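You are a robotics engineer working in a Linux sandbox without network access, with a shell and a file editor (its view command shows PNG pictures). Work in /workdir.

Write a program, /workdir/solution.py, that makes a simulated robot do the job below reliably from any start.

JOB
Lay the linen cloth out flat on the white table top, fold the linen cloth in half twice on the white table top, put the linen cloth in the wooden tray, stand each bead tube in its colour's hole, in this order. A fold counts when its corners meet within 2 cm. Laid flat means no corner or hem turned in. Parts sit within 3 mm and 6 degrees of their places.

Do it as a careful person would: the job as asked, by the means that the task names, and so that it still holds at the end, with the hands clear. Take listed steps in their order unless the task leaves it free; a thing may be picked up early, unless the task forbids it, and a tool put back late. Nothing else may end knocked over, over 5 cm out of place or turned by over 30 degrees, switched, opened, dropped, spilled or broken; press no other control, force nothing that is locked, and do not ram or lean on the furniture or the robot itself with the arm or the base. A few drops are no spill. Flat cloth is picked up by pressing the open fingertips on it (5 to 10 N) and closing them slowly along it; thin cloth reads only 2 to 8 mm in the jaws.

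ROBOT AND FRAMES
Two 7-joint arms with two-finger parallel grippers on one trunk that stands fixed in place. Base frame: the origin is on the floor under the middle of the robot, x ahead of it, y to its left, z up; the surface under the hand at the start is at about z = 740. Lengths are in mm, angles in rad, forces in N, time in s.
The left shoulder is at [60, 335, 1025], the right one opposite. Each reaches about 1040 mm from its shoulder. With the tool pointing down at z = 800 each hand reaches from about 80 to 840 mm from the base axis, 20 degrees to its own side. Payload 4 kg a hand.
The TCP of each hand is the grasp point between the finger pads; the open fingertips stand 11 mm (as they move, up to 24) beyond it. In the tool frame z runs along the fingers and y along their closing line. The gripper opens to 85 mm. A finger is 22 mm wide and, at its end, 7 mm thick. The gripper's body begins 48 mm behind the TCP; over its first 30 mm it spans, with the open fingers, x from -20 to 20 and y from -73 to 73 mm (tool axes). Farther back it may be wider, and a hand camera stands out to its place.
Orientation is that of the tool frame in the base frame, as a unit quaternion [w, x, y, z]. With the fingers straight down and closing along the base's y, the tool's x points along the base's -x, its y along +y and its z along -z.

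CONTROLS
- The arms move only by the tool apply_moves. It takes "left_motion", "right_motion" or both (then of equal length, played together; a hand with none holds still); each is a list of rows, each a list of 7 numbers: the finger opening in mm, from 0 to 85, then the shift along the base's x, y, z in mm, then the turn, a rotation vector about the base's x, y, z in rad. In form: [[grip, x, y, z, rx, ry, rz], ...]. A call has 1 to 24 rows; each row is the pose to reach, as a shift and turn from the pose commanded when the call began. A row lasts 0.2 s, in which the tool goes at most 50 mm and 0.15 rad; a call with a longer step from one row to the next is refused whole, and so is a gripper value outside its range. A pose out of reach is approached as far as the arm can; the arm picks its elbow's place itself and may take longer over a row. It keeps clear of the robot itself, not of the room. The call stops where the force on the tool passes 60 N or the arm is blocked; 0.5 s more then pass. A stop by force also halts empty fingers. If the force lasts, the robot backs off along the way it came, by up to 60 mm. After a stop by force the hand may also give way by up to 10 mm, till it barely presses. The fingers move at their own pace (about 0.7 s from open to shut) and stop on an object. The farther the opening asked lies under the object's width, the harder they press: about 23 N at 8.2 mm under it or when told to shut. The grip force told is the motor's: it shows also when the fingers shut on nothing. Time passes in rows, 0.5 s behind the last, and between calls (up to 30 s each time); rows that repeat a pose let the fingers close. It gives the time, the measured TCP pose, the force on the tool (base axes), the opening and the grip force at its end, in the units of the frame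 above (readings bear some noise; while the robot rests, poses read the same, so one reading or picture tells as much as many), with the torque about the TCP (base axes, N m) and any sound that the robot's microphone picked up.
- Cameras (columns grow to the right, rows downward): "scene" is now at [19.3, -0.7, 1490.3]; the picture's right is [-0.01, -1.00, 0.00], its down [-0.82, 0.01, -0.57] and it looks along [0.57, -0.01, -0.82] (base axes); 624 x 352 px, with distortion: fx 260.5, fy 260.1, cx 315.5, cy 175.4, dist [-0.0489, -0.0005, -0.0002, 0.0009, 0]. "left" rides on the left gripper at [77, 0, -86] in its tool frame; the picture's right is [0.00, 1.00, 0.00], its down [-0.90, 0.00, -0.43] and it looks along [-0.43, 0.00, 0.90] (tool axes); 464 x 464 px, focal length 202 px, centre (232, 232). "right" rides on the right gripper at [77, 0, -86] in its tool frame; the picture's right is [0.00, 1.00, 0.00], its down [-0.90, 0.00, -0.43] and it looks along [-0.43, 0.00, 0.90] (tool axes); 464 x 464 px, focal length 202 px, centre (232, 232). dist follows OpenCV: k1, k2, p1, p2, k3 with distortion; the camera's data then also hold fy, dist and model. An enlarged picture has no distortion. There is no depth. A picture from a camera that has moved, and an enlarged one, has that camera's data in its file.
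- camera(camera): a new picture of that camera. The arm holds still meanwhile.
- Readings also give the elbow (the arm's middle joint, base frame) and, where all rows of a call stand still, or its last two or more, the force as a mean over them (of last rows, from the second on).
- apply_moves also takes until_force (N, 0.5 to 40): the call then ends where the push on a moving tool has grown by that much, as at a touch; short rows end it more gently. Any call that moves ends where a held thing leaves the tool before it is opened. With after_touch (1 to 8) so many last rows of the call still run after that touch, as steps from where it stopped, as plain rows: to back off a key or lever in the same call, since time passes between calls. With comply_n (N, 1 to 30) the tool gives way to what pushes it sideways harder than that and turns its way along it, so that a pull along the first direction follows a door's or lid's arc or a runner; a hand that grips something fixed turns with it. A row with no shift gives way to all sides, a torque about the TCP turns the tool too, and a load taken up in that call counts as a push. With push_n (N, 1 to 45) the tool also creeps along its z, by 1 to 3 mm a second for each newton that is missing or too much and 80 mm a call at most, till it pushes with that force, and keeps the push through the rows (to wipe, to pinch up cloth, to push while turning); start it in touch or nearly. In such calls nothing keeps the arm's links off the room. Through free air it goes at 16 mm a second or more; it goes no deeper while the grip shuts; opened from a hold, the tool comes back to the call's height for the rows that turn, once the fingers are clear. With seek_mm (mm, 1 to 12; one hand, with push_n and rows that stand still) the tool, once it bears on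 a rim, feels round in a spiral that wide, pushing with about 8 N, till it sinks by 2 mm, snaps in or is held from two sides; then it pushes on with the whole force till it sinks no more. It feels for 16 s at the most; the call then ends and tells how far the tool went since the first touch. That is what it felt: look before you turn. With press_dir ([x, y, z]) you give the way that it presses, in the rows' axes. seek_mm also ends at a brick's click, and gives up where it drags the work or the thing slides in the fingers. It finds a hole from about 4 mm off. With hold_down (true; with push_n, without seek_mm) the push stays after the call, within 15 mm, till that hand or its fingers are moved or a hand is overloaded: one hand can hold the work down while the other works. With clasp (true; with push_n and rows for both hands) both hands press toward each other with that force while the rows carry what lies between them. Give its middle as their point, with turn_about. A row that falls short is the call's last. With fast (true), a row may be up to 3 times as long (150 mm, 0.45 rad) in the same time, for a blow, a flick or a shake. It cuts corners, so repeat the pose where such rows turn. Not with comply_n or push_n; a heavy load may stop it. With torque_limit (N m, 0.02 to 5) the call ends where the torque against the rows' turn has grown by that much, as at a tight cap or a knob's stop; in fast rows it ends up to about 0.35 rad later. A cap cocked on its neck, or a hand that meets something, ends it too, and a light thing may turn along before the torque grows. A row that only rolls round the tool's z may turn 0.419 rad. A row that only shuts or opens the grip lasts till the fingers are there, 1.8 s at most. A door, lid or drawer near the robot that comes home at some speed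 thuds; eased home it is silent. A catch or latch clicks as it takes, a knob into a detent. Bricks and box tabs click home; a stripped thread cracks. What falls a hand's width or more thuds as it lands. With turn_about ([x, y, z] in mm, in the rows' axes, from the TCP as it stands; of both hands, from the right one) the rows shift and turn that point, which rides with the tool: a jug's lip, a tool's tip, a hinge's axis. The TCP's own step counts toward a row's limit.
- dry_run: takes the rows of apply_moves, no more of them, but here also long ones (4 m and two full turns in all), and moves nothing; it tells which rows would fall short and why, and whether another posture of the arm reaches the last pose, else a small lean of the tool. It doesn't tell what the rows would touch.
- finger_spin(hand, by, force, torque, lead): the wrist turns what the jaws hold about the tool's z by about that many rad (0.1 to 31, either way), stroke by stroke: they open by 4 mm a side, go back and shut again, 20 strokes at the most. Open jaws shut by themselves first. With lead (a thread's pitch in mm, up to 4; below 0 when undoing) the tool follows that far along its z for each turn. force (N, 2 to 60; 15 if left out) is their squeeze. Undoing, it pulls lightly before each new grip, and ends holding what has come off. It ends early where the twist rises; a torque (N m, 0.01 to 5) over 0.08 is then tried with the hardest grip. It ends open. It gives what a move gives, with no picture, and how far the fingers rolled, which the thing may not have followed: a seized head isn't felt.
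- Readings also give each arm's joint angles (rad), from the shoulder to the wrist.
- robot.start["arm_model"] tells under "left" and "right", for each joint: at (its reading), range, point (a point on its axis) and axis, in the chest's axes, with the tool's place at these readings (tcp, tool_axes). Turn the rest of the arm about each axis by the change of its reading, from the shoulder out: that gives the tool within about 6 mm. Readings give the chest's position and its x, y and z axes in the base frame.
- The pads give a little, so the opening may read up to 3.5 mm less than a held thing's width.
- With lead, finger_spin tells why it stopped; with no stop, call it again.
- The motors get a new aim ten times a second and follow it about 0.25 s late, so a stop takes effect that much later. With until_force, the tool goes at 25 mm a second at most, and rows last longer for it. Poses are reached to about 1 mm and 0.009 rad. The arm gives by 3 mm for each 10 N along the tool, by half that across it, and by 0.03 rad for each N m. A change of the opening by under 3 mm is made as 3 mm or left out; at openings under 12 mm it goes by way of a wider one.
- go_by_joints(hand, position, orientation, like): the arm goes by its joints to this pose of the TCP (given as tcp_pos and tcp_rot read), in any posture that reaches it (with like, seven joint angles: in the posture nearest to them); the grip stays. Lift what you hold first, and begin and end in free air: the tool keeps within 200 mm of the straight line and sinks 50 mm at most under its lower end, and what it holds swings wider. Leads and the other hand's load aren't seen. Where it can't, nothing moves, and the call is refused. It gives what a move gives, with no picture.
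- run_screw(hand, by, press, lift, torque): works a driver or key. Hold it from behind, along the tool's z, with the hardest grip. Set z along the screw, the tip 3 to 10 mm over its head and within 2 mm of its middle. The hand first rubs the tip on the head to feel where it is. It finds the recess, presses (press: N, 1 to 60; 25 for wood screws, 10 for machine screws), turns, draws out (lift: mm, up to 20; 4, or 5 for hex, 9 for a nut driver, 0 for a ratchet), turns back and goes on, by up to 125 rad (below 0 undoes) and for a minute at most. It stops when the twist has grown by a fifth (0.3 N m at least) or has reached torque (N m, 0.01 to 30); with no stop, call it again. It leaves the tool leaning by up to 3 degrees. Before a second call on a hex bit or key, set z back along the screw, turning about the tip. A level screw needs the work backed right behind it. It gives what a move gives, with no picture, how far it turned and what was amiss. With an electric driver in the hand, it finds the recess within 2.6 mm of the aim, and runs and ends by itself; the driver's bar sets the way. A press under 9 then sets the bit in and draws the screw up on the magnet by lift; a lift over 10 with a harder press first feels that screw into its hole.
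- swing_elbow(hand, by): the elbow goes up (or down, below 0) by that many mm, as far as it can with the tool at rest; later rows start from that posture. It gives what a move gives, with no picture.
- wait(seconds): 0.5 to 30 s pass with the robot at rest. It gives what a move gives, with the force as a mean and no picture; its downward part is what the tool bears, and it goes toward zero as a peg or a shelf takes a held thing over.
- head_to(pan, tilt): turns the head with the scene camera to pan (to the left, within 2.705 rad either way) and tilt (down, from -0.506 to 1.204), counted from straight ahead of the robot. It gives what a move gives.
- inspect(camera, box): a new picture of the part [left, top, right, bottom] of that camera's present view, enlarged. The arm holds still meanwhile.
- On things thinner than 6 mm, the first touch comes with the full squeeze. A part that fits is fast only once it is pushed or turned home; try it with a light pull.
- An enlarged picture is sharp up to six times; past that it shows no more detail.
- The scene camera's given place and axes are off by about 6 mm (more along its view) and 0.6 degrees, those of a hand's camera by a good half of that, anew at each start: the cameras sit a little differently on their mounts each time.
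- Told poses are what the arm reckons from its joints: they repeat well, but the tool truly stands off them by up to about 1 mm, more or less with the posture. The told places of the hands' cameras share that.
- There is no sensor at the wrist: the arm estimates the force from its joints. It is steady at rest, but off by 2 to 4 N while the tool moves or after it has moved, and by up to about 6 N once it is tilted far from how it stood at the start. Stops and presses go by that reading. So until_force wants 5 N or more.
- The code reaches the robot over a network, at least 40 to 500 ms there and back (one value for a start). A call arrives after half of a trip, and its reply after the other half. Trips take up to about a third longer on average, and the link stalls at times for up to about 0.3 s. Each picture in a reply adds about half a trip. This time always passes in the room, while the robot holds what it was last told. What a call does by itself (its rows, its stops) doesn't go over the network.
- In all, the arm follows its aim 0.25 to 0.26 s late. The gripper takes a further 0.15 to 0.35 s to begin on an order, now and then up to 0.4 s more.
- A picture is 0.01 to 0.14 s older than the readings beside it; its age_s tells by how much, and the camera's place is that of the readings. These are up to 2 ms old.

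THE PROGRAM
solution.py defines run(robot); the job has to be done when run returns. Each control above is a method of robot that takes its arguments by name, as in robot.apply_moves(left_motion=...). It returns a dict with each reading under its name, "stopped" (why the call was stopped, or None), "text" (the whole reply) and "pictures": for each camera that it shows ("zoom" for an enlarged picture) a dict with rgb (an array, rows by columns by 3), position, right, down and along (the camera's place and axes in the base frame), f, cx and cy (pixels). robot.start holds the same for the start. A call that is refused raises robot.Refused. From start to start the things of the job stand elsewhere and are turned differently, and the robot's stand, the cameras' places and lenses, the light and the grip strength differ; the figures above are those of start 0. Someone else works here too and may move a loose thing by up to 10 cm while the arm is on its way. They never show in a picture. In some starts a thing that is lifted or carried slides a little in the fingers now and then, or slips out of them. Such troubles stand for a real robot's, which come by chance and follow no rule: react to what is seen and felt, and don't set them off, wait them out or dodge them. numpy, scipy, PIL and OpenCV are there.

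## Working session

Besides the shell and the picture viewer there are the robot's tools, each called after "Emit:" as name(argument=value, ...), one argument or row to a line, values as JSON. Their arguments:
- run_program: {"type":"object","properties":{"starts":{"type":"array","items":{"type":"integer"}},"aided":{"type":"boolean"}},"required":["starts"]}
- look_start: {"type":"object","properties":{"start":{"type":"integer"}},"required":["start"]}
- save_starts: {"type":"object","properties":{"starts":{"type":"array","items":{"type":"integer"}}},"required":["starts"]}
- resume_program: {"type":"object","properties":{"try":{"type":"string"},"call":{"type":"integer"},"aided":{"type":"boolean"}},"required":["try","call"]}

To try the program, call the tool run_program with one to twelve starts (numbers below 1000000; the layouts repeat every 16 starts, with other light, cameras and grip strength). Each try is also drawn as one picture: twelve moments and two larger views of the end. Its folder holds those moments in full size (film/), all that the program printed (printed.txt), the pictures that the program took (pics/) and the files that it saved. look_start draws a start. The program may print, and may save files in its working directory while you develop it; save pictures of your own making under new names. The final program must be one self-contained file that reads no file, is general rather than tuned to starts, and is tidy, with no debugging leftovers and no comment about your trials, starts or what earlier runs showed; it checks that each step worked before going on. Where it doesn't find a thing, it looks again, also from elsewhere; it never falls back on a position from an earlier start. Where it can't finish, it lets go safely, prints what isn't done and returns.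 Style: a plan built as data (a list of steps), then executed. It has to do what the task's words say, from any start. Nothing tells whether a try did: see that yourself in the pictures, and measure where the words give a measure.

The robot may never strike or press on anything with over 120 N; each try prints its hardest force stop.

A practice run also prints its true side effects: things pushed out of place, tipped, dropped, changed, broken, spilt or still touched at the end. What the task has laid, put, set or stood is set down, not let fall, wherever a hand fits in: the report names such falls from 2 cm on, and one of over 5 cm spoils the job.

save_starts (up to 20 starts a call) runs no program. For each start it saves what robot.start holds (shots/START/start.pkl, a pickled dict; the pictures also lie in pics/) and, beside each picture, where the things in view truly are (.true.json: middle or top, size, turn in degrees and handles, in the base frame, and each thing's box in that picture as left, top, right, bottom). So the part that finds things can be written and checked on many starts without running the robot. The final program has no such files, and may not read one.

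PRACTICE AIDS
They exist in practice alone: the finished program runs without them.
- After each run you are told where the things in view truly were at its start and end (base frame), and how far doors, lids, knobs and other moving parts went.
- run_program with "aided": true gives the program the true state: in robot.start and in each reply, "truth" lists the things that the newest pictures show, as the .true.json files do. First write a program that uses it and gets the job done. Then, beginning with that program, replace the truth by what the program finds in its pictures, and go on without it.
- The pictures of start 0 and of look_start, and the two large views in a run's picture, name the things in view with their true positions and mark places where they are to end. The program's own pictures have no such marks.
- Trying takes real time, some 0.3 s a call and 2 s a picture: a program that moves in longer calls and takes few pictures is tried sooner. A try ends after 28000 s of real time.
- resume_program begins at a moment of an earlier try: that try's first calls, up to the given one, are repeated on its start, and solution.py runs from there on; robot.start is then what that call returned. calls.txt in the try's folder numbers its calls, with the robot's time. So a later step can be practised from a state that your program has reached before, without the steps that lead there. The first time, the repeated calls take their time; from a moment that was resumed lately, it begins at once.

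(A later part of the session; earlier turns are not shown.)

```bash
cd /workdir && ls -la . src dev && wc -l src/* && cat src/a_head.py src/b_geom.py src/c_picture.py
```

```text
.:
total 104
drwxr-xr-x  10 agent agent  4096 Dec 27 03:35 .
drwxr-xr-x  22 root  root   4096 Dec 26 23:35 ..
drwxr-xr-x   2 agent agent  4096 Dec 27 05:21 __pycache__
drwxr-xr-x   2 agent agent  4096 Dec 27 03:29 data
drwxr-xr-x   2 agent agent  4096 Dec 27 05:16 dev
drwxr-xr-x   2 agent agent  4096 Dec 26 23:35 pics
drwxr-xr-x 131 agent agent  4096 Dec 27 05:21 runs
drwxr-xr-x  18 agent agent  4096 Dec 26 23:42 shots
-rw-r--r--   1 agent agent 63271 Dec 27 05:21 solution.py
drwxr-xr-x   2 agent agent  4096 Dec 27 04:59 src
drwxr-xr-x   3 agent agent  4096 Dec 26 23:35 start0

dev:
total 76
drwxr-xr-x  2 agent agent 4096 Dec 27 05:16 .
drwxr-xr-x 10 agent agent 4096 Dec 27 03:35 ..
-rw-r--r--  1 agent agent 6067 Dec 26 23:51 base.py
-rw-r--r--  1 agent agent  320 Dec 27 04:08 brief.sh
-rw-r--r--  1 agent agent 7538 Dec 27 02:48 common.py
-rw-r--r--  1 agent agent 4156 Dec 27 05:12 hook.py
-rw-r--r--  1 agent agent 1136 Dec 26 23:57 kin.py
-rw-r--r--  1 agent agent  269 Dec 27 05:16 last.sh
-rw-r--r--  1 agent agent 1300 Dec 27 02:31 layouts.py
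-rw-r--r--  1 agent agent  817 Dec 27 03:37 load.py
-rw-r--r--  1 agent agent  107 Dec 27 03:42 mk.sh
-rw-r--r--  1 agent agent  957 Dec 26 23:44 mont.py
-rw-r--r--  1 agent agent 3969 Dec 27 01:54 mot.py
-rw-r--r--  1 agent agent  541 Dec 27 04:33 states.py
-rw-r--r--  1 agent agent  976 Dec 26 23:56 view.py
-rw-r--r--  1 agent agent 2671 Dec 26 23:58 vis.py

src:
total 92
drwxr-xr-x  2 agent agent 4096 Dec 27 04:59 .
drwxr-xr-x 10 agent agent 4096 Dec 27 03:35 ..
-rw-r--r--  1 agent agent 1716 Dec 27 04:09 a_head.py
-rw-r--r--  1 agent agent 3402 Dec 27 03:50 b_geom.py
-rw-r--r--  1 agent agent 4275 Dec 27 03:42 c_picture.py
-rw-r--r--  1 agent agent 6280 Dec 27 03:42 d_things.py
-rw-r--r--  1 agent agent 4758 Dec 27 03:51 e_outline.py
-rw-r--r--  1 agent agent 9819 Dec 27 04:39 f_arms.py
-rw-r--r--  1 agent agent 5053 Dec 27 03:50 g_bench.py
-rw-r--r--  1 agent agent 4107 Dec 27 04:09 h_handle.py
-rw-r--r--  1 agent agent 9387 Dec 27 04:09 i_flat.py
-rw-r--r--  1 agent agent 2484 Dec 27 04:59 j_folds.py
-rw-r--r--  1 agent agent 6432 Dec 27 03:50 k_tubes.py
   52 src/a_head.py
  112 src/b_geom.py
   94 src/c_picture.py
  120 src/d_things.py
   98 src/e_outline.py
  223 src/f_arms.py
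  111 src/g_bench.py
   86 src/h_handle.py
  184 src/i_flat.py
   51 src/j_folds.py
  131 src/k_tubes.py
 1262 total
"""Lay a cloth flat, fold it twice, put it in the tray, and stand the bead tubes in their holes.

Lengths are in mm and angles in rad, in the robot's base frame. The file goes from geometry over
pictures and arm moves to the skills of the job; PLAN, at the end, lists the steps that run() executes.
"""
import heapq
from dataclasses import dataclass, replace
from functools import partial

import cv2
import numpy as np
from scipy.ndimage import gaussian_filter1d, maximum_filter1d
from scipy.optimize import least_squares
from scipy.spatial.transform import Rotation

# The robot.
HANDS = ("left", "right")
SIDE = {"left": 1, "right": -1}
SHOULDER = {"left": np.array([60., 335., 1025.]), "right": np.array([60., -335., 1025.])}
TIP_BEYOND_TCP = 24.
WRIST_BEHIND_TIP = 333.5
EASY_REACH, FULL_REACH = 680., 710.       # from shoulder to wrist
CAMERA_ON_TOOL = np.array([77., 0., -86.])
CAMERA_AXES = np.array([[0., 1., 0.], [-.9027, 0., -.4302], [-.4302, 0., .9027]]).T
HAND_CAMERA = {"f": 202., "cx": 232., "cy": 232.}
ELBOW_UP = [-.6, .3, -.6, 1.9, .2, .9, 0.]

# The things of the job.
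TABLE_Z = 740.
TABLE_SIZE = (680., 625.)
CLOTH_SIDE = 274.
TRAY_SIZE = (234., 184.)
TRAY_INNER = 174.
TRAY_FLOOR_Z, RACK_Z = 745., 768.
HOLE_PITCH, HOLES_FROM_TRAY = 46., 117.
RING_RADII = (14.3, 20.3)
CAP_RADIUS, TUBE_HEIGHT = 12., 56.
CAP_Z = TABLE_Z + TUBE_HEIGHT
HOLE_FLOOR_Z = 746.
HUES = {"orange": 23., "green": 127., "blue": 227., "pink": 328.}
WOOD_HUE = 32.
NEIGHBOUR_GAP, NEIGHBOUR_TOP = 55., 930.  # things on the table to the left stand this far off and this high


class Trouble(Exception):
    """A step did not come out as it should."""


class Slip(Trouble):
    """What a hand held has left its fingers."""


# ---------------------------------------------------------------- geometry

def norm(v):
    return float(np.linalg.norm(v))


def unit(v):
    return np.asarray(v, float) / max(norm(v), 1e-9)


def heading(angle):
    return np.array([np.cos(angle), np.sin(angle)])


def bearing(v):
    return float(np.arctan2(v[1], v[0]))


def left_of(v):
    return np.array([-v[1], v[0]])


def cross(a, b):
    return a[..., 0] * b[..., 1] - a[..., 1] * b[..., 0]


def wrap(angle):
    return (angle + np.pi) % (2 * np.pi) - np.pi


def at_height(p, z):
    p = np.asarray(p, float)[..., :2]
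    return np.concatenate([p, np.full(p.shape[:-1] + (1,), float(z))], -1)


def turn(vector):
    return Rotation.from_rotvec(vector).as_matrix()


def turn_between(start, end):
    return Rotation.from_matrix(end @ start.T).as_rotvec()


def fit_line(points):
    """A point and the direction of the line through the points; strays count little."""
    weights = np.ones(len(points))
    for _ in range(6):
        middle = weights @ points / weights.sum()
        direction = np.linalg.svd((points - middle) * np.sqrt(weights)[:, None], full_matrices=False)[2][0]
        weights = 1 / (1 + (cross(points - middle, direction) / 1.5) ** 2) ** 2
    return middle, direction * np.sign(direction @ (points[-1] - points[0]))


def meeting(line_a, line_b):
    (p, u), (q, v) = line_a, line_b
    return p + u * cross(q - p, v) / (cross(u, v) or 1e-9)


def fit_circle(points, guess, radius):
    """Middle and radius of the circle through the points, and the share of them that lie on it."""
    def misses(x):
        return np.linalg.norm(points - x[:2], axis=1) - x[2]
    fit = least_squares(misses, [*guess, radius], loss="cauchy", f_scale=.25)
    return fit.x[:2], fit.x[2], float(np.mean(np.abs(misses(fit.x)) < .6))


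def polygon_area(points):
    return abs(cross(points, np.roll(points, -1, 0)).sum()) / 2


@dataclass
class Table:
    """The white top, by its near left corner and the ways to the right and to the back."""
    corner: np.ndarray
    back: np.ndarray

    @property
    def right(self):
        return -left_of(self.back)

    def point(self, across, depth):
        return self.corner + across * self.right + depth * self.back

    def place(self, p):
        d = np.asarray(p)[..., :2] - self.corner
        return np.stack([d @ self.right, d @ self.back], -1)

    def holds(self, p, margin=0.):
        place = self.place(p)
        return np.all((place > margin) & (place < np.array(TABLE_SIZE) - margin), -1)

    def outline(self):
        return np.array([self.point(a * TABLE_SIZE[0], b * TABLE_SIZE[1]) for a in (0, 1) for b in (0, 1)])


@dataclass
class Tray:
    """The tray, by the middle of its well, the way from there to its rack, and the rack's holes."""
    middle: np.ndarray
    to_rack: np.ndarray
    holes: dict

    def distance(self, p):
        """How far points lie outside the tray's footprint; below zero inside."""
        d = np.asarray(p)[..., :2] - self.middle - self.to_rack * (TRAY_SIZE[0] - TRAY_SIZE[1]) / 2
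        over = np.abs(np.stack([d @ self.to_rack, d @ left_of(self.to_rack)], -1)) - np.array(TRAY_SIZE) / 2
        return np.linalg.norm(np.maximum(over, 0), axis=-1) + np.minimum(over.max(-1), 0)

    def shifted(self, way):
        return Tray(self.middle + way, self.to_rack, {colour: hole + way for colour, hole in self.holes.items()})


# ---------------------------------------------------------------- pictures

class View:
    """A picture with its camera; mount is a correction of the camera's place and axes, in its own axes."""

    def __init__(self, picture, camera="scene", mount=np.zeros(6)):
        told = np.stack([picture["right"], picture["down"], picture["along"]], 1)
        self.picture, self.camera = picture, camera
        self.position = picture["position"] + told @ mount[:3]
        self.axes = told @ turn(mount[3:])
        self.focal = np.array([picture["f"], picture.get("fy", picture["f"])])
        self.centre = np.array([picture["cx"], picture["cy"]])
        self.size = np.array(picture["rgb"].shape[1::-1])

    def pixel(self, p):
        d = (np.asarray(p, float) - self.position) @ self.axes
        flat = d[..., :2] / np.maximum(d[..., 2:], 1.)
        if self.picture.get("dist") is not None:
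            k1, k2 = self.picture["dist"][:2]
            r2 = np.minimum((flat ** 2).sum(-1, keepdims=True), 3.)
            flat = flat * (1 + k1 * r2 + k2 * r2 ** 2)
        return self.centre + self.focal * flat

    def shows(self, p):
        pixel = self.pixel(p)
        return np.all((pixel > 2) & (pixel < self.size - 2), -1)

    def relevel(self, p, z_from, z_to):
        """Where the ray through a point at one height meets another height."""
        eye = self.position
        return eye[:2] + (np.asarray(p) - eye[:2]) * (eye[2] - z_to) / (eye[2] - z_from)

    def sample(self, points):
        pixel = self.pixel(points).astype(np.float32) - .5
        return cv2.remap(self.balanced(), pixel[..., 0], pixel[..., 1], cv2.INTER_LINEAR)

    def balanced(self):
        """The colours, scaled so that the table top comes out white."""
        if not hasattr(self, "_balanced"):
            rgb = cv2.GaussianBlur(self.picture["rgb"].astype(np.float32), (0, 0), .6) + 3
            darkest = rgb.min(2)
            self._balanced = rgb / np.median(rgb[darkest >= np.percentile(darkest, 88)], axis=0)
        return self._balanced

    def from_above(self, middle, half, z, step=1.):
        """The level plane at height z as seen from straight above, and the place of each of its pixels."""
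        ticks = np.arange(-half, half + step / 2, step)
        places = np.stack(np.meshgrid(middle[0] + ticks, middle[1] + ticks, indexing="ij"), -1)
        return self.sample(at_height(places, z)), places


def tint(image, hue, width=14.):
    """How strongly each pixel shows this hue: its saturation, fading as its own hue differs."""
    hsv = cv2.cvtColor(image, cv2.COLOR_RGB2HSV)
    off = (hsv[..., 0] - hue + 180) % 360 - 180
    return hsv[..., 1] * np.exp(-(off / width) ** 4) * (hsv[..., 2] > .1)


def cloth_mask(image):
    red, green, blue = np.moveaxis(image, -1, 0)
    return (red > 1.3 * green) & (red > 1.25 * blue) & (np.abs(green - blue) < .2 * (red - np.minimum(green, blue)))


def opened(mask, size):
    return cv2.morphologyEx(mask.astype(np.uint8), cv2.MORPH_OPEN, disc(size))


def closed(mask, size):
    return cv2.morphologyEx(mask.astype(np.uint8), cv2.MORPH_CLOSE, disc(size))


def disc(size):
    return cv2.getStructuringElement(cv2.MORPH_ELLIPSE, (size, size))


def blobs(mask, places):
    """The places of the pixels of each connected part of the mask, the largest first."""
    count, labels, stats, _ = cv2.connectedComponentsWithStats(mask.astype(np.uint8))
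    return [places[labels == 1 + k] for k in np.argsort(-stats[1:, cv2.CC_STAT_AREA])[:12]]


def rim_points(view, middle, z, radii, hue, angles):
    """Where a colour ends, going outward from the middle along each of these bearings."""
    steps = np.arange(*radii, .2)
    ways = np.stack([np.cos(angles), np.sin(angles)], -1)
    colours = view.sample(at_height(middle + ways[:, None] * steps[:, None], z))
    shares = colours / np.maximum(colours.sum(-1, keepdims=True), 1e-3)
    fall = -gaussian_filter1d(shares, 2, axis=1, order=1)
    own = np.median(shares[:, :4].reshape(-1, 3), 0) - np.median(shares[:, -4:].reshape(-1, 3), 0)
    edge = (fall @ own).argmax(1)
    coloured = tint(colours, hue, 20)[np.arange(len(angles)), np.maximum(edge - 8, 0)] > .15
    return (middle + ways * steps[edge, None])[coloured & (edge > 2) & (edge < len(steps) - 3)]
```

```bash
cd /workdir && cat src/d_things.py src/e_outline.py
```

```text
# ---------------------------------------------------------------- finding the table, the tray and the tubes

def find_table(view):
    """The bright rectangle of the table's size whose edges stand out best."""
    step, half = 4., 700.
    middle = np.array([650., 0.])
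    image, places = view.from_above(middle, half, TABLE_Z, step)
    seen = view.shows(at_height(places, TABLE_Z))
    light = np.where(seen, np.minimum(image.min(2), 1.1), np.nan).astype(np.float32)
    wide, deep = (int(round(size / step / 2)) for size in TABLE_SIZE)
    centre = (half / step, half / step)
    best = (0., None)
    for degrees in np.arange(-89, 90, 1.):
        spun = cv2.warpAffine(light, cv2.getRotationMatrix2D(centre, -degrees, 1), light.shape, borderValue=np.nan)
        score = 0
        for axis, offset, window in ((0, deep, (2 * wide, 1)), (1, wide, (1, 2 * deep))):
            rise = np.clip(np.nan_to_num(np.roll(spun, -1, axis) - np.roll(spun, 1, axis)), -.15, .15)
            rise, slack = cv2.blur(rise, window), np.ones((3, 3), np.uint8)
            score = score + np.roll(cv2.dilate(rise, slack), offset, axis) + np.roll(cv2.dilate(-rise, slack), -offset, axis)
        score = cv2.GaussianBlur(score * cv2.blur(np.nan_to_num(spun), (2 * wide, 2 * deep)), (0, 0), 1)
        if score.max() > best[0]:
            depth, leftward = np.array(np.unravel_index(score.argmax(), score.shape)) * step - half
            back = heading(np.radians(degrees))
            corner = middle + (depth - TABLE_SIZE[1] / 2) * back + (leftward + TABLE_SIZE[0] / 2) * left_of(back)
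            best = (score.max(), Table(corner, back))
    return best[1] if best[0] > .2 else None


def refine_table(view, table):
    """The table again, from a near view of its front and left edges."""
    lines = []
    offsets = np.arange(-30, 30, .5)
    for along, inward in ((table.right, table.back), (table.back, table.right)):
        feet = table.corner + np.arange(35, 420, 4)[:, None] * along
        points = feet[:, None] + offsets[:, None] * inward
        light = view.sample(at_height(points, TABLE_Z)).min(2)
        rise = gaussian_filter1d(light, 2, axis=1, order=1)
        edge = rise.argmax(1)
        good = view.shows(at_height(points, TABLE_Z)).all(1) & (rise.max(1) > .03) & (light[:, -8:].min(1) > .6)
        if good.sum() < 20:
            return table
        lines.append(fit_line(points[np.arange(len(feet)), edge][good]))
    back = unit(left_of(lines[0][1]) + lines[1][1])
    if abs(lines[0][1] @ lines[1][1]) > .04 or back @ table.back < .995:
        return table
    return Table(meeting((lines[0][0], -left_of(back)), (lines[1][0], back)), back)


def find_rings(view, middle, half):
    """The middle of each coloured ring of the rack that shows well."""
    image, places = view.from_above(middle, half, RACK_Z)
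    inner, outer = RING_RADII
    radius = np.hypot(*np.mgrid[-24:25, -24:25])
    band, beside = (radius > inner) & (radius < outer), (radius < inner - 1) | (radius > outer + 1) & (radius < outer + 4)
    pattern = (band / band.sum() - beside / beside.sum()).astype(np.float32)
    rings = {}
    for colour, hue in HUES.items():
        match = cv2.filter2D(tint(image, hue), -1, pattern)
        if match.max() < .07:
            continue
        guess = places[np.unravel_index(match.argmax(), match.shape)]
        rim = rim_points(view, guess, RACK_Z, (outer - 3.5, outer + 3.5), hue, np.linspace(0, 2 * np.pi, 72, endpoint=False))
        if len(rim) >= 30:
            centre, size, share = fit_circle(rim, guess, outer)
            if abs(size - outer) < 1.5 and share * len(rim) >= 26:
                rings[colour] = centre
    return rings


def find_tray(view, middle, half):
    """The tray, from the rings of its rack; the well lies on the side where the wood is."""
    rings = find_rings(view, middle, half)
    ranks = {colour: rank - 1.5 for rank, colour in enumerate(HUES)}
    if len(rings) < 2:
        return None
    rank, seen = np.array([ranks[colour] for colour in rings]), np.array(list(rings.values()))
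    row = unit((rank - rank.mean()) @ seen)
    rack = seen.mean(0) - rank.mean() * HOLE_PITCH * row
    if np.abs(rack + rank[:, None] * HOLE_PITCH * row - seen).max() > 4:
        return None
    holes = {colour: rack + ranks[colour] * HOLE_PITCH * row for colour in HUES}
    return Tray(rack - HOLES_FROM_TRAY * left_of(row), left_of(row), holes)


def find_wood(view, table):
    """The middle of the largest patch of wood on the table."""
    image, places = view.from_above(table.point(TABLE_SIZE[0] / 2, TABLE_SIZE[1] / 2), 480, RACK_Z, 3.)
    patches = blobs(opened(tint(image, WOOD_HUE, 11) > .2, 5) & table.holds(places, -10), places)
    if not patches or len(patches[0]) * 9 < .15 * np.prod(TRAY_SIZE):
        return None
    return np.array(cv2.minAreaRect(patches[0].astype(np.float32))[0], float)


def spot_cap(view, colour, middle, half, allowed=None, z=CAP_Z):
    """Roughly where a cap of this colour is: the best round spot of its size, or None."""
    image, places = view.from_above(middle, half, z, 1.5)
    radius = np.hypot(*np.mgrid[-12:13, -12:13]) * 1.5
    x, y = np.mgrid[-12:13, -12:13]
    away = unit(middle - view.position[:2])
    inside = radius < CAP_RADIUS - 1
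    around = (radius > CAP_RADIUS + 1) & (radius < CAP_RADIUS + 6) & (x * away[0] + y * away[1] > -5)
    match = cv2.filter2D(tint(image, HUES[colour], 16), -1, (inside / inside.sum() - around / around.sum()).astype(np.float32))
    if allowed is not None:
        match = match * allowed(places)
    return places[np.unravel_index(match.argmax(), match.shape)] if match.max() > .11 else None


def measure_cap(view, colour, guess, z=CAP_Z):
    """Middle and radius of a cap's top at this height, from the part of its rim that faces away from the camera."""
    away = guess - view.position[:2]
    spread = 1.7 if norm(away) > CAP_RADIUS else np.pi
    for _ in range(2):
        rim = rim_points(view, guess, z, (CAP_RADIUS - 4.5, CAP_RADIUS + 4.5), HUES[colour],
                         bearing(away) + np.linspace(-spread, spread, 60))
        if len(rim) < 24:
            return None
        guess, radius, share = fit_circle(rim, guess, CAP_RADIUS)
    return (guess, radius) if share > .55 else None


# ---------------------------------------------------------------- finding the cloth

@dataclass
class Corner:
    """A convex corner of the cloth's outline."""
    index: int          # of its point on the outline
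    point: np.ndarray
    tip: np.ndarray     # where its two edges would meet
    inward: np.ndarray
    angle: float        # between its edges, in degrees
    legs: tuple         # how far each edge runs straight

    @property
    def blunt(self):
        return norm(self.tip - self.point)

    @property
    def likeness(self):
        """How much it looks like one of the cloth's own four corners, from 0 to 1."""
        return float(np.exp(-((self.angle - 88) / 17) ** 2 - (max(self.blunt - 3, 0) / 4) ** 2) * min(min(self.legs) / 45, 1))


class Cloth:
    """The cloth as it lies: its outline, anticlockwise with a point every mm, and the outline's corners."""

    def __init__(self, outline):
        self.outline = outline
        self.area = polygon_area(outline)
        self.middle = (outline.mean(0) + np.array(cv2.minAreaRect(outline.astype(np.float32))[0])) / 2
        before, after = outline - np.roll(outline, 10, 0), np.roll(outline, -10, 0) - outline
        bend = np.arctan2(cross(before, after), (before * after).sum(1))
        sharpest = (bend > .45) & (bend >= maximum_filter1d(bend, 25, mode="wrap"))
        self.corners = [self.corner_at(index) for index in np.flatnonzero(sharpest)]

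    def stretch(self, start, end):
        """The points of the outline from one index on to another."""
        return self.outline[(start + np.arange((end - start) % len(self.outline) + 1)) % len(self.outline)]

    def corner_at(self, index):
        lines, legs = [], []
        for way in (-1, 1):
            edge = self.outline[(index + way * np.arange(4, 300)) % len(self.outline)]
            leg = next((k for k in range(12, len(edge), 3) if np.abs(sag(edge[:k])).max() > 1.5 + .02 * k), len(edge))
            lines.append(fit_line(edge[:min(leg - 2, 36)]))
            legs.append(leg + 2)
        point, tip = self.outline[index], meeting(*lines)
        angle = np.degrees(np.arccos(np.clip(lines[0][1] @ lines[1][1], -1, 1)))
        inward = unit(lines[0][1] + lines[1][1] + .05 * left_of(lines[1][1]))
        return Corner(index, point, tip if norm(tip - point) < 40 else point - 40 * inward, inward, angle, tuple(legs))

    def four_corners(self):
        """The four points of the outline that span the largest quadrilateral, anticlockwise, as indices."""
        count = len(self.outline)
        box = cv2.boxPoints(cv2.minAreaRect(self.outline.astype(np.float32)))
        picks = sorted(int(np.linalg.norm(self.outline - p, axis=1).argmin()) for p in box)
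        for k in list(range(4)) * 2:
            a, b = picks[k - 1], picks[(k + 1) % 4]
            picks[k] = (a + int(np.argmin(sag(self.stretch(a, b))))) % count
        return picks

    def flaw(self):
        """What keeps it from lying flat, or None."""
        picks = self.four_corners()
        points = self.outline[picks]
        sides = np.linalg.norm(points - np.roll(points, 1, 0), axis=1)
        if self.area < .93 * CLOTH_SIDE ** 2 or sides.min() < CLOTH_SIDE - 18:
            return "it is not spread out"
        if max(np.abs(sag(self.stretch(picks[k - 1], picks[k]))).max() for k in range(4)) > 13:
            return "a hem is turned in"
        if any(corner.blunt > 5 or not 70 < corner.angle < 106 for corner in map(self.corner_at, picks)):
            return "a corner is turned in"
        return None


def sag(points):
    """How far each point lies to the left of the chord from the first to the last."""
    return cross(unit(points[-1] - points[0]), points - points[0])


def find_cloth(view, middle, half, table=None, z=TABLE_Z + 1):
    """The largest patch of the cloth's colour round the middle, as it shows against the table top."""
    step = 1. if half > 150 else .5
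    image, places = view.from_above(middle, half, z, step)
    mask = closed(cloth_mask(image), 3)
    if table is not None:
        mask &= table.holds(places, -NEIGHBOUR_GAP)
    contours = cv2.findContours(mask, cv2.RETR_EXTERNAL, cv2.CHAIN_APPROX_NONE)[0]
    if not contours or max(map(cv2.contourArea, contours)) * step ** 2 < 1500:
        return None
    columns, rows = max(contours, key=cv2.contourArea)[:, 0].T
    points = gaussian_filter1d(places[rows, columns], 1 / step, axis=0, mode="wrap")
    if cross(points, np.roll(points, -1, 0)).sum() < 0:
        points = points[::-1]
    points = np.vstack([points, points[:1]])
    run = np.concatenate([[0], np.cumsum(np.linalg.norm(np.diff(points, axis=0), axis=1))])
    return Cloth(np.stack([np.interp(np.arange(0, run[-1]), run, column) for column in points.T], 1))
```

```bash
cd /workdir && cat src/f_arms.py src/g_bench.py
```

```text
# ---------------------------------------------------------------- moving the arms

@dataclass(frozen=True)
class Pose:
    """Where a hand's fingertips are, the bearing of its camera's side, and how its fingers lean from straight down."""
    hand: str
    tip: np.ndarray
    yaw: float
    lean: np.ndarray

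    @property
    def axes(self):
        return turn([self.lean[1], -self.lean[0], 0]) @ turn([0, 0, self.yaw]) @ np.diag([1., -1., -1.])

    @property
    def tcp(self):
        return self.tip - TIP_BEYOND_TCP * self.axes[:, 2]

    @property
    def reach(self):
        return norm(self.tip - WRIST_BEHIND_TIP * self.axes[:, 2] - SHOULDER[self.hand])

    @property
    def twist(self):
        """The yaw, counted from the way out from the shoulder."""
        return wrap(self.yaw - outward(self.hand, self.tip))

    def at(self, p=None, z=None):
        return replace(self, tip=at_height(self.tip if p is None else p, self.tip[2] if z is None else z))

    def shifted(self, way, z=None):
        return self.at(self.tip[:2] + way, z)

    def within(self, reach=FULL_REACH):
        """The same pose, leaning outward as far as the arm needs."""
        pose, out = self, heading(outward(self.hand, self.tip))
        while pose.reach > reach and norm(pose.lean) < 1.3:
            pose = replace(pose, lean=pose.lean + .02 * out)
        return pose

    def numbers(self):
        return np.array([*self.tip, outward(self.hand, self.tip) + self.twist, *self.lean])

    def hull(self, opening):
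        """Points on the outside of the fingers, the gripper's body, the camera and the wrist."""
        boxes = ((11, opening / 2 + 7, 0), (14, opening / 2 + 24, -40), (20, 73, -72), (45, 45, -160), (45, 45, -330))
        points = [(a * x, b * y, z) for x, y, z in boxes for a in (-1, 0, 1) for b in (-1, 0, 1)]
        points += [(100, y, z) for y in (-25, 25) for z in (-100, -140)]
        return self.tip + np.array(points, float) @ self.axes.T


def outward(hand, p):
    return bearing(np.asarray(p)[:2] - SHOULDER[hand][:2])


def upright(hand, p, z, yaw):
    return Pose(hand, at_height(p, z), yaw, np.zeros(2))


def level_pose(hand, p, z, yaw, least=0.):
    """The pose that leans least while both fingertips stay at one height, or None if none is in reach."""
    way = heading(yaw) * np.sign(np.cos(yaw - outward(hand, p)))
    for lean in np.arange(least, .95, .03):
        pose = Pose(hand, at_height(p, z), yaw, lean * way)
        if max(pose.reach, pose.at(z=z + 70).reach) < FULL_REACH:
            return pose
    return None


def viewpoint(hand, target, distance, twist=0.):
    """A pose whose camera sees the target past the fingers, their tips that far from it."""
    out = outward(hand, target)
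    for lean in np.arange(.12, 1.1, .03):
        pose = Pose(hand, target, out + twist, lean * heading(out))
        pose = replace(pose, tip=target - pose.axes @ [50, 0, distance])
        if pose.reach < EASY_REACH:
            break
    return pose


def park_pose(hand):
    return Pose(hand, np.array([330., SIDE[hand] * 470, 1000.]), 0., np.array([.1, 0.]))


class Arms:
    """The robot's two arms and three cameras."""

    def __init__(self, robot):
        self.robot = robot
        self.reading = robot.start
        self.opening = {hand: 85. if self.gap(hand) > 30 else 0. for hand in HANDS}
        self.mounts = {camera: np.zeros(6) for camera in (*HANDS, "scene")}
        self.head = robot.start["pictures"].get("scene")

    def call(self, control, **arguments):
        try:
            reply = getattr(self.robot, control)(**arguments)
        except self.robot.Refused as refusal:
            raise Trouble(f"{control} was refused: {refusal}") from refusal
        if "left_tcp_pos" in reply:
            self.reading = reply
        return reply

    def gap(self, hand):
        return self.reading[hand + "_finger_gap"]

    def pose(self, hand):
        axes = Rotation.from_quat(np.roll(self.reading[hand + "_tcp_rot"], -1)).as_matrix()
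        lean = unit(axes[:2, 2]) * np.arccos(np.clip(-axes[2, 2], -1, 1))
        yaw = bearing(turn([-lean[1], lean[0], 0]) @ axes[:, 0])
        return Pose(hand, self.reading[hand + "_tcp_pos"] + TIP_BEYOND_TCP * axes[:, 2], yaw, lean)

    def rows(self, motions, **options):
        """Play rows as they are; a stop that was not asked for is trouble."""
        reply = self.call("apply_moves", **as_arguments(motions), **options)
        self.opening.update({hand: float(rows[-1][0]) for hand, rows in motions.items()})
        if "left the tool" in (reply["stopped"] or ""):
            raise Slip("what was held has left the fingers")
        if reply["stopped"] and "until_force" not in options:
            raise Trouble(f"a move was stopped: {reply['stopped']}")
        return bool(reply["stopped"])

    def way_through(self, stations, step, turn_step):
        stations = [station if isinstance(station, list) else [station] for station in stations]
        way = [[self.pose(pose.hand) for pose in stations[0]]]
        for station in stations:
            way += poses_between(way[-1], station, step, turn_step)
        return way

    def rows_along(self, way, opening):
        return {start.hand: [[self.opening[start.hand] if opening is None else opening,
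                              *(pose.tcp - start.tcp), *turn_between(start.axes, pose.axes)] for pose in later]
                for start, *later in zip(*way)}

    def move(self, *stations, opening=None, step=45., **options):
        """Go through stations, each a pose or a list of poses, one for each moving hand. True if a touch ended it."""
        way = self.way_through(stations, step, .14)
        for first in range(0, len(way) - 1, 24):
            if self.rows(self.rows_along(way[first:first + 25], opening), **options):
                return True
        for pose in way[-1]:
            if norm(self.pose(pose.hand).tip - pose.tip) > 25:
                raise Trouble(f"the {pose.hand} hand fell short of its aim")
        return False

    def could_move(self, *stations):
        """Whether the arms would get through these stations without meeting their limits or each other."""
        motions = self.rows_along(self.way_through(stations, 500., 1.5)[:25], None)
        try:
            text = self.call("dry_run", **as_arguments(motions))["text"]
            print("dry", text[:230]) if "fall short" in text else None
            return "fall short" not in text
        except Trouble as trouble:
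            print("dry", trouble)
            return False

    def way_to(self, poses, height=860.):
        """The stations of the safe way to these poses: up, across, and down."""
        here = [self.pose(pose.hand) for pose in poses]
        heights = [max(a.tip[2], b.tip[2], height) for a, b in zip(here, poses)]
        return [[pose.at(z=z).within() for pose, z in zip(ends, heights)] for ends in (here, poses)] + [list(poses)]

    def travel(self, *poses, opening=None, height=860.):
        self.move(*self.way_to(poses, height), opening=opening)

    def park(self, *hands):
        away = [park_pose(hand) for hand in hands or HANDS if norm(self.pose(hand).tip - park_pose(hand).tip) > 20]
        if away:
            self.travel(*away)

    def reset(self, hand):
        """Park the hand with its elbow up and its wrist in the middle of its range."""
        pose = park_pose(hand)
        self.call("go_by_joints", hand=hand, position=pose.tcp.tolist(), like=ELBOW_UP,
                  orientation=np.roll(Rotation.from_matrix(pose.axes).as_quat(), 1).tolist())

    def grip(self, hands, opening):
        self.rows({hand: [[opening, 0, 0, 0, 0, 0, 0]] for hand in hands})

    def rise(self, hands, height=30.):
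        self.rows({hand: [[self.opening[hand], 0, 0, height * k / 2, 0, 0, 0] for k in (1, 2)] for hand in hands})

    def view(self, camera):
        picture = self.call("camera", camera=camera)["pictures"][camera]
        if camera == "scene":
            self.head = picture
        return View(picture, camera, self.mounts[camera])

    def close_view(self, camera, points):
        """An enlarged picture of the part of the camera's view that holds these points."""
        if camera == "scene":
            whole = View(self.head) if self.head else self.view(camera)
        else:
            pose = self.pose(camera)
            right, down, along = (pose.axes @ CAMERA_AXES).T
            whole = View({**HAND_CAMERA, "position": pose.tcp + pose.axes @ CAMERA_ON_TOOL, "right": right,
                          "down": down, "along": along, "rgb": np.empty((464, 464, 0))})
        pixels = whole.pixel(points)
        low = np.clip(pixels.min(0), 0, whole.size - 40)
        high = np.clip(pixels.max(0), low + 40, whole.size)
        reply = self.call("inspect", camera=camera, box=[int(x) for x in (*low, *high)])
        return View(reply["pictures"]["zoom"], camera, self.mounts[camera])


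def as_arguments(motions):
    return {hand + "_motion": np.array(rows, float).tolist() for hand, rows in motions.items()}


def poses_between(starts, ends, step, turn_step):
    """The stations from one to the next, near enough to each other for one row each."""
    changes = [end.numbers() - start.numbers() for start, end in zip(starts, ends)]
    count = max(max((norm(d[:3]) + TIP_BEYOND_TCP * norm(d[4:])) / step, (abs(d[3]) + norm(d[4:])) / turn_step) for d in changes)
    stations = []
    for share in np.linspace(0, 1, int(count) + 2)[1:]:
        numbers = [start.numbers() + share * d for start, d in zip(starts, changes)]
        stations.append([Pose(start.hand, n[:3], n[3], n[4:]) for start, n in zip(starts, numbers)])
    return stations


def around(p, z, radius):
    return at_height(np.asarray(p)[:2] + radius * heading(np.arange(8) * np.pi / 4).T, z)


# ---------------------------------------------------------------- keeping track of the bench

class Bench:
    """The arms, and where the things were last seen."""

    def __init__(self, robot):
        self.arms = Arms(robot)
        self.table = None
        self.tray = None
        self.tubes = {}
        self.placed = set()

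    def top_at(self, points, margin):
        """The height of what stands at or near these points, the cloth aside."""
        top = np.where(self.table.place(points)[..., 0] < margin - NEIGHBOUR_GAP, NEIGHBOUR_TOP, 0.)
        if self.tray:
            top = np.maximum(top, RACK_Z * (self.tray.distance(points) < margin))
        for tube in self.tubes.values():
            height = CAP_Z + (HOLE_FLOOR_Z - TABLE_Z) * (self.tray.distance(tube) < 0)
            top = np.maximum(top, height * (np.linalg.norm(points[..., :2] - tube, axis=-1) < CAP_RADIUS + margin))
        return top

    def has_room(self, pose, opening, margin=6.):
        hull = pose.hull(opening)
        return bool(np.all(hull[:, 2] > self.top_at(hull, margin) + 4))

    def search(self, find):
        """Apply find to the head's view of the table and, till it finds something, to views from the hands."""
        self.arms.park()
        found = find(self.arms.close_view("scene", np.vstack([at_height(self.table.outline(), z) for z in (700, 830)])))
        for hand, across, depth in (("right", 480, 160), ("right", 480, 420), ("left", 180, 160), ("left", 180, 420)):
            if found is not None:
                break
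            self.arms.travel(viewpoint(hand, at_height(self.table.point(across, depth), TABLE_Z), 280))
            found = find(self.arms.view(hand))
            self.arms.park(hand)
        return found

    def tray_in(self, view):
        return find_tray(view, self.table.point(TABLE_SIZE[0] / 2, TABLE_SIZE[1] / 2), 440)

    def tube_in(self, view, colour):
        """Roughly where the tube of this colour stands on the table, its ring on the rack aside."""
        ring = view.relevel(self.tray.holes[colour], RACK_Z, CAP_Z)

        def allowed(places):
            return self.table.holds(places, -10) & (np.linalg.norm(places - ring, axis=-1) > 30) \
                & (self.tray.distance(places) > -15)
        return spot_cap(view, colour, self.table.point(TABLE_SIZE[0] / 2, TABLE_SIZE[1] / 2), 440, allowed)

    def look_over(self):
        """Find the tray again, and such tubes as show."""
        def find(view):
            tray = self.tray_in(view)
            if tray is None and (wood := find_wood(view, self.table)) is not None:
                tray = find_tray(self.arms.close_view(view.camera, around(wood, RACK_Z, 170)), wood, 170)
            if tray is not None:
                self.tray = tray
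                seen = {colour: tray.holes[colour] if colour in self.placed else self.tube_in(view, colour) for colour in HUES}
                self.tubes = {colour: tube for colour, tube in seen.items() if tube is not None}
            return tray
        if self.search(find) is None:
            raise Trouble("the tray was not found")

    def rack(self):
        return np.mean(list(self.tray.holes.values()), 0)


def find_the_table(bench):
    arms = bench.arms
    for hand in HANDS:
        arms.reset(hand)
    for head in (None, (0., .85), (.35, .95), (-.35, .95)):
        if head:
            arms.call("head_to", pan=head[0], tilt=head[1])
        bench.table = find_table(arms.view("scene"))
        if bench.table:
            return bench.look_over()
    raise Trouble("the white table top was not found")


def calibrate_camera(bench, hand):
    """Find how the hand's camera truly sits on its mount, from three views of the rack's rings."""
    arms, sightings = bench.arms, []
    arms.mounts[hand] = np.zeros(6)
    rack = bench.rack()
    for twist, distance in ((-1.3, 130), (0., 270), (1.3, 130)):
        arms.travel(viewpoint(hand, at_height(rack, RACK_Z), distance, twist), height=0.)
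        view = arms.close_view(hand, around(rack, RACK_Z, 120))
        rings = find_rings(view, rack, 130)
        if len(rings) < 2:
            bench.look_over()
            raise Trouble("the rings did not show")
        sightings += [(view, list(HUES).index(colour) - 1.5, (at_height(p, RACK_Z) - view.position) @ view.axes)
                      for colour, p in rings.items()]
    arms.park(hand)

    def misses(x):
        found = []
        for view, rank, ray in sightings:
            eye, way = view.position + view.axes @ x[:3], view.axes @ turn(x[3:6]) @ ray
            found.append(eye[:2] + way[:2] * (RACK_Z - eye[2]) / way[2] - x[6:8] - rank * HOLE_PITCH * heading(x[8]))
        return np.concatenate([np.ravel(found) / .3, x[:3] / [2.5, 2.5, 5.], x[3:6] / .005])

    fit = least_squares(misses, [0, 0, 0, 0, 0, 0, *rack, bearing(-left_of(bench.tray.to_rack))], loss="soft_l1")
    if np.percentile(np.abs(fit.fun[:-6]), 75) > 3:
        bench.look_over()
        raise Trouble("the views of the rings do not agree")
    arms.mounts[hand] = fit.x[:6]
```

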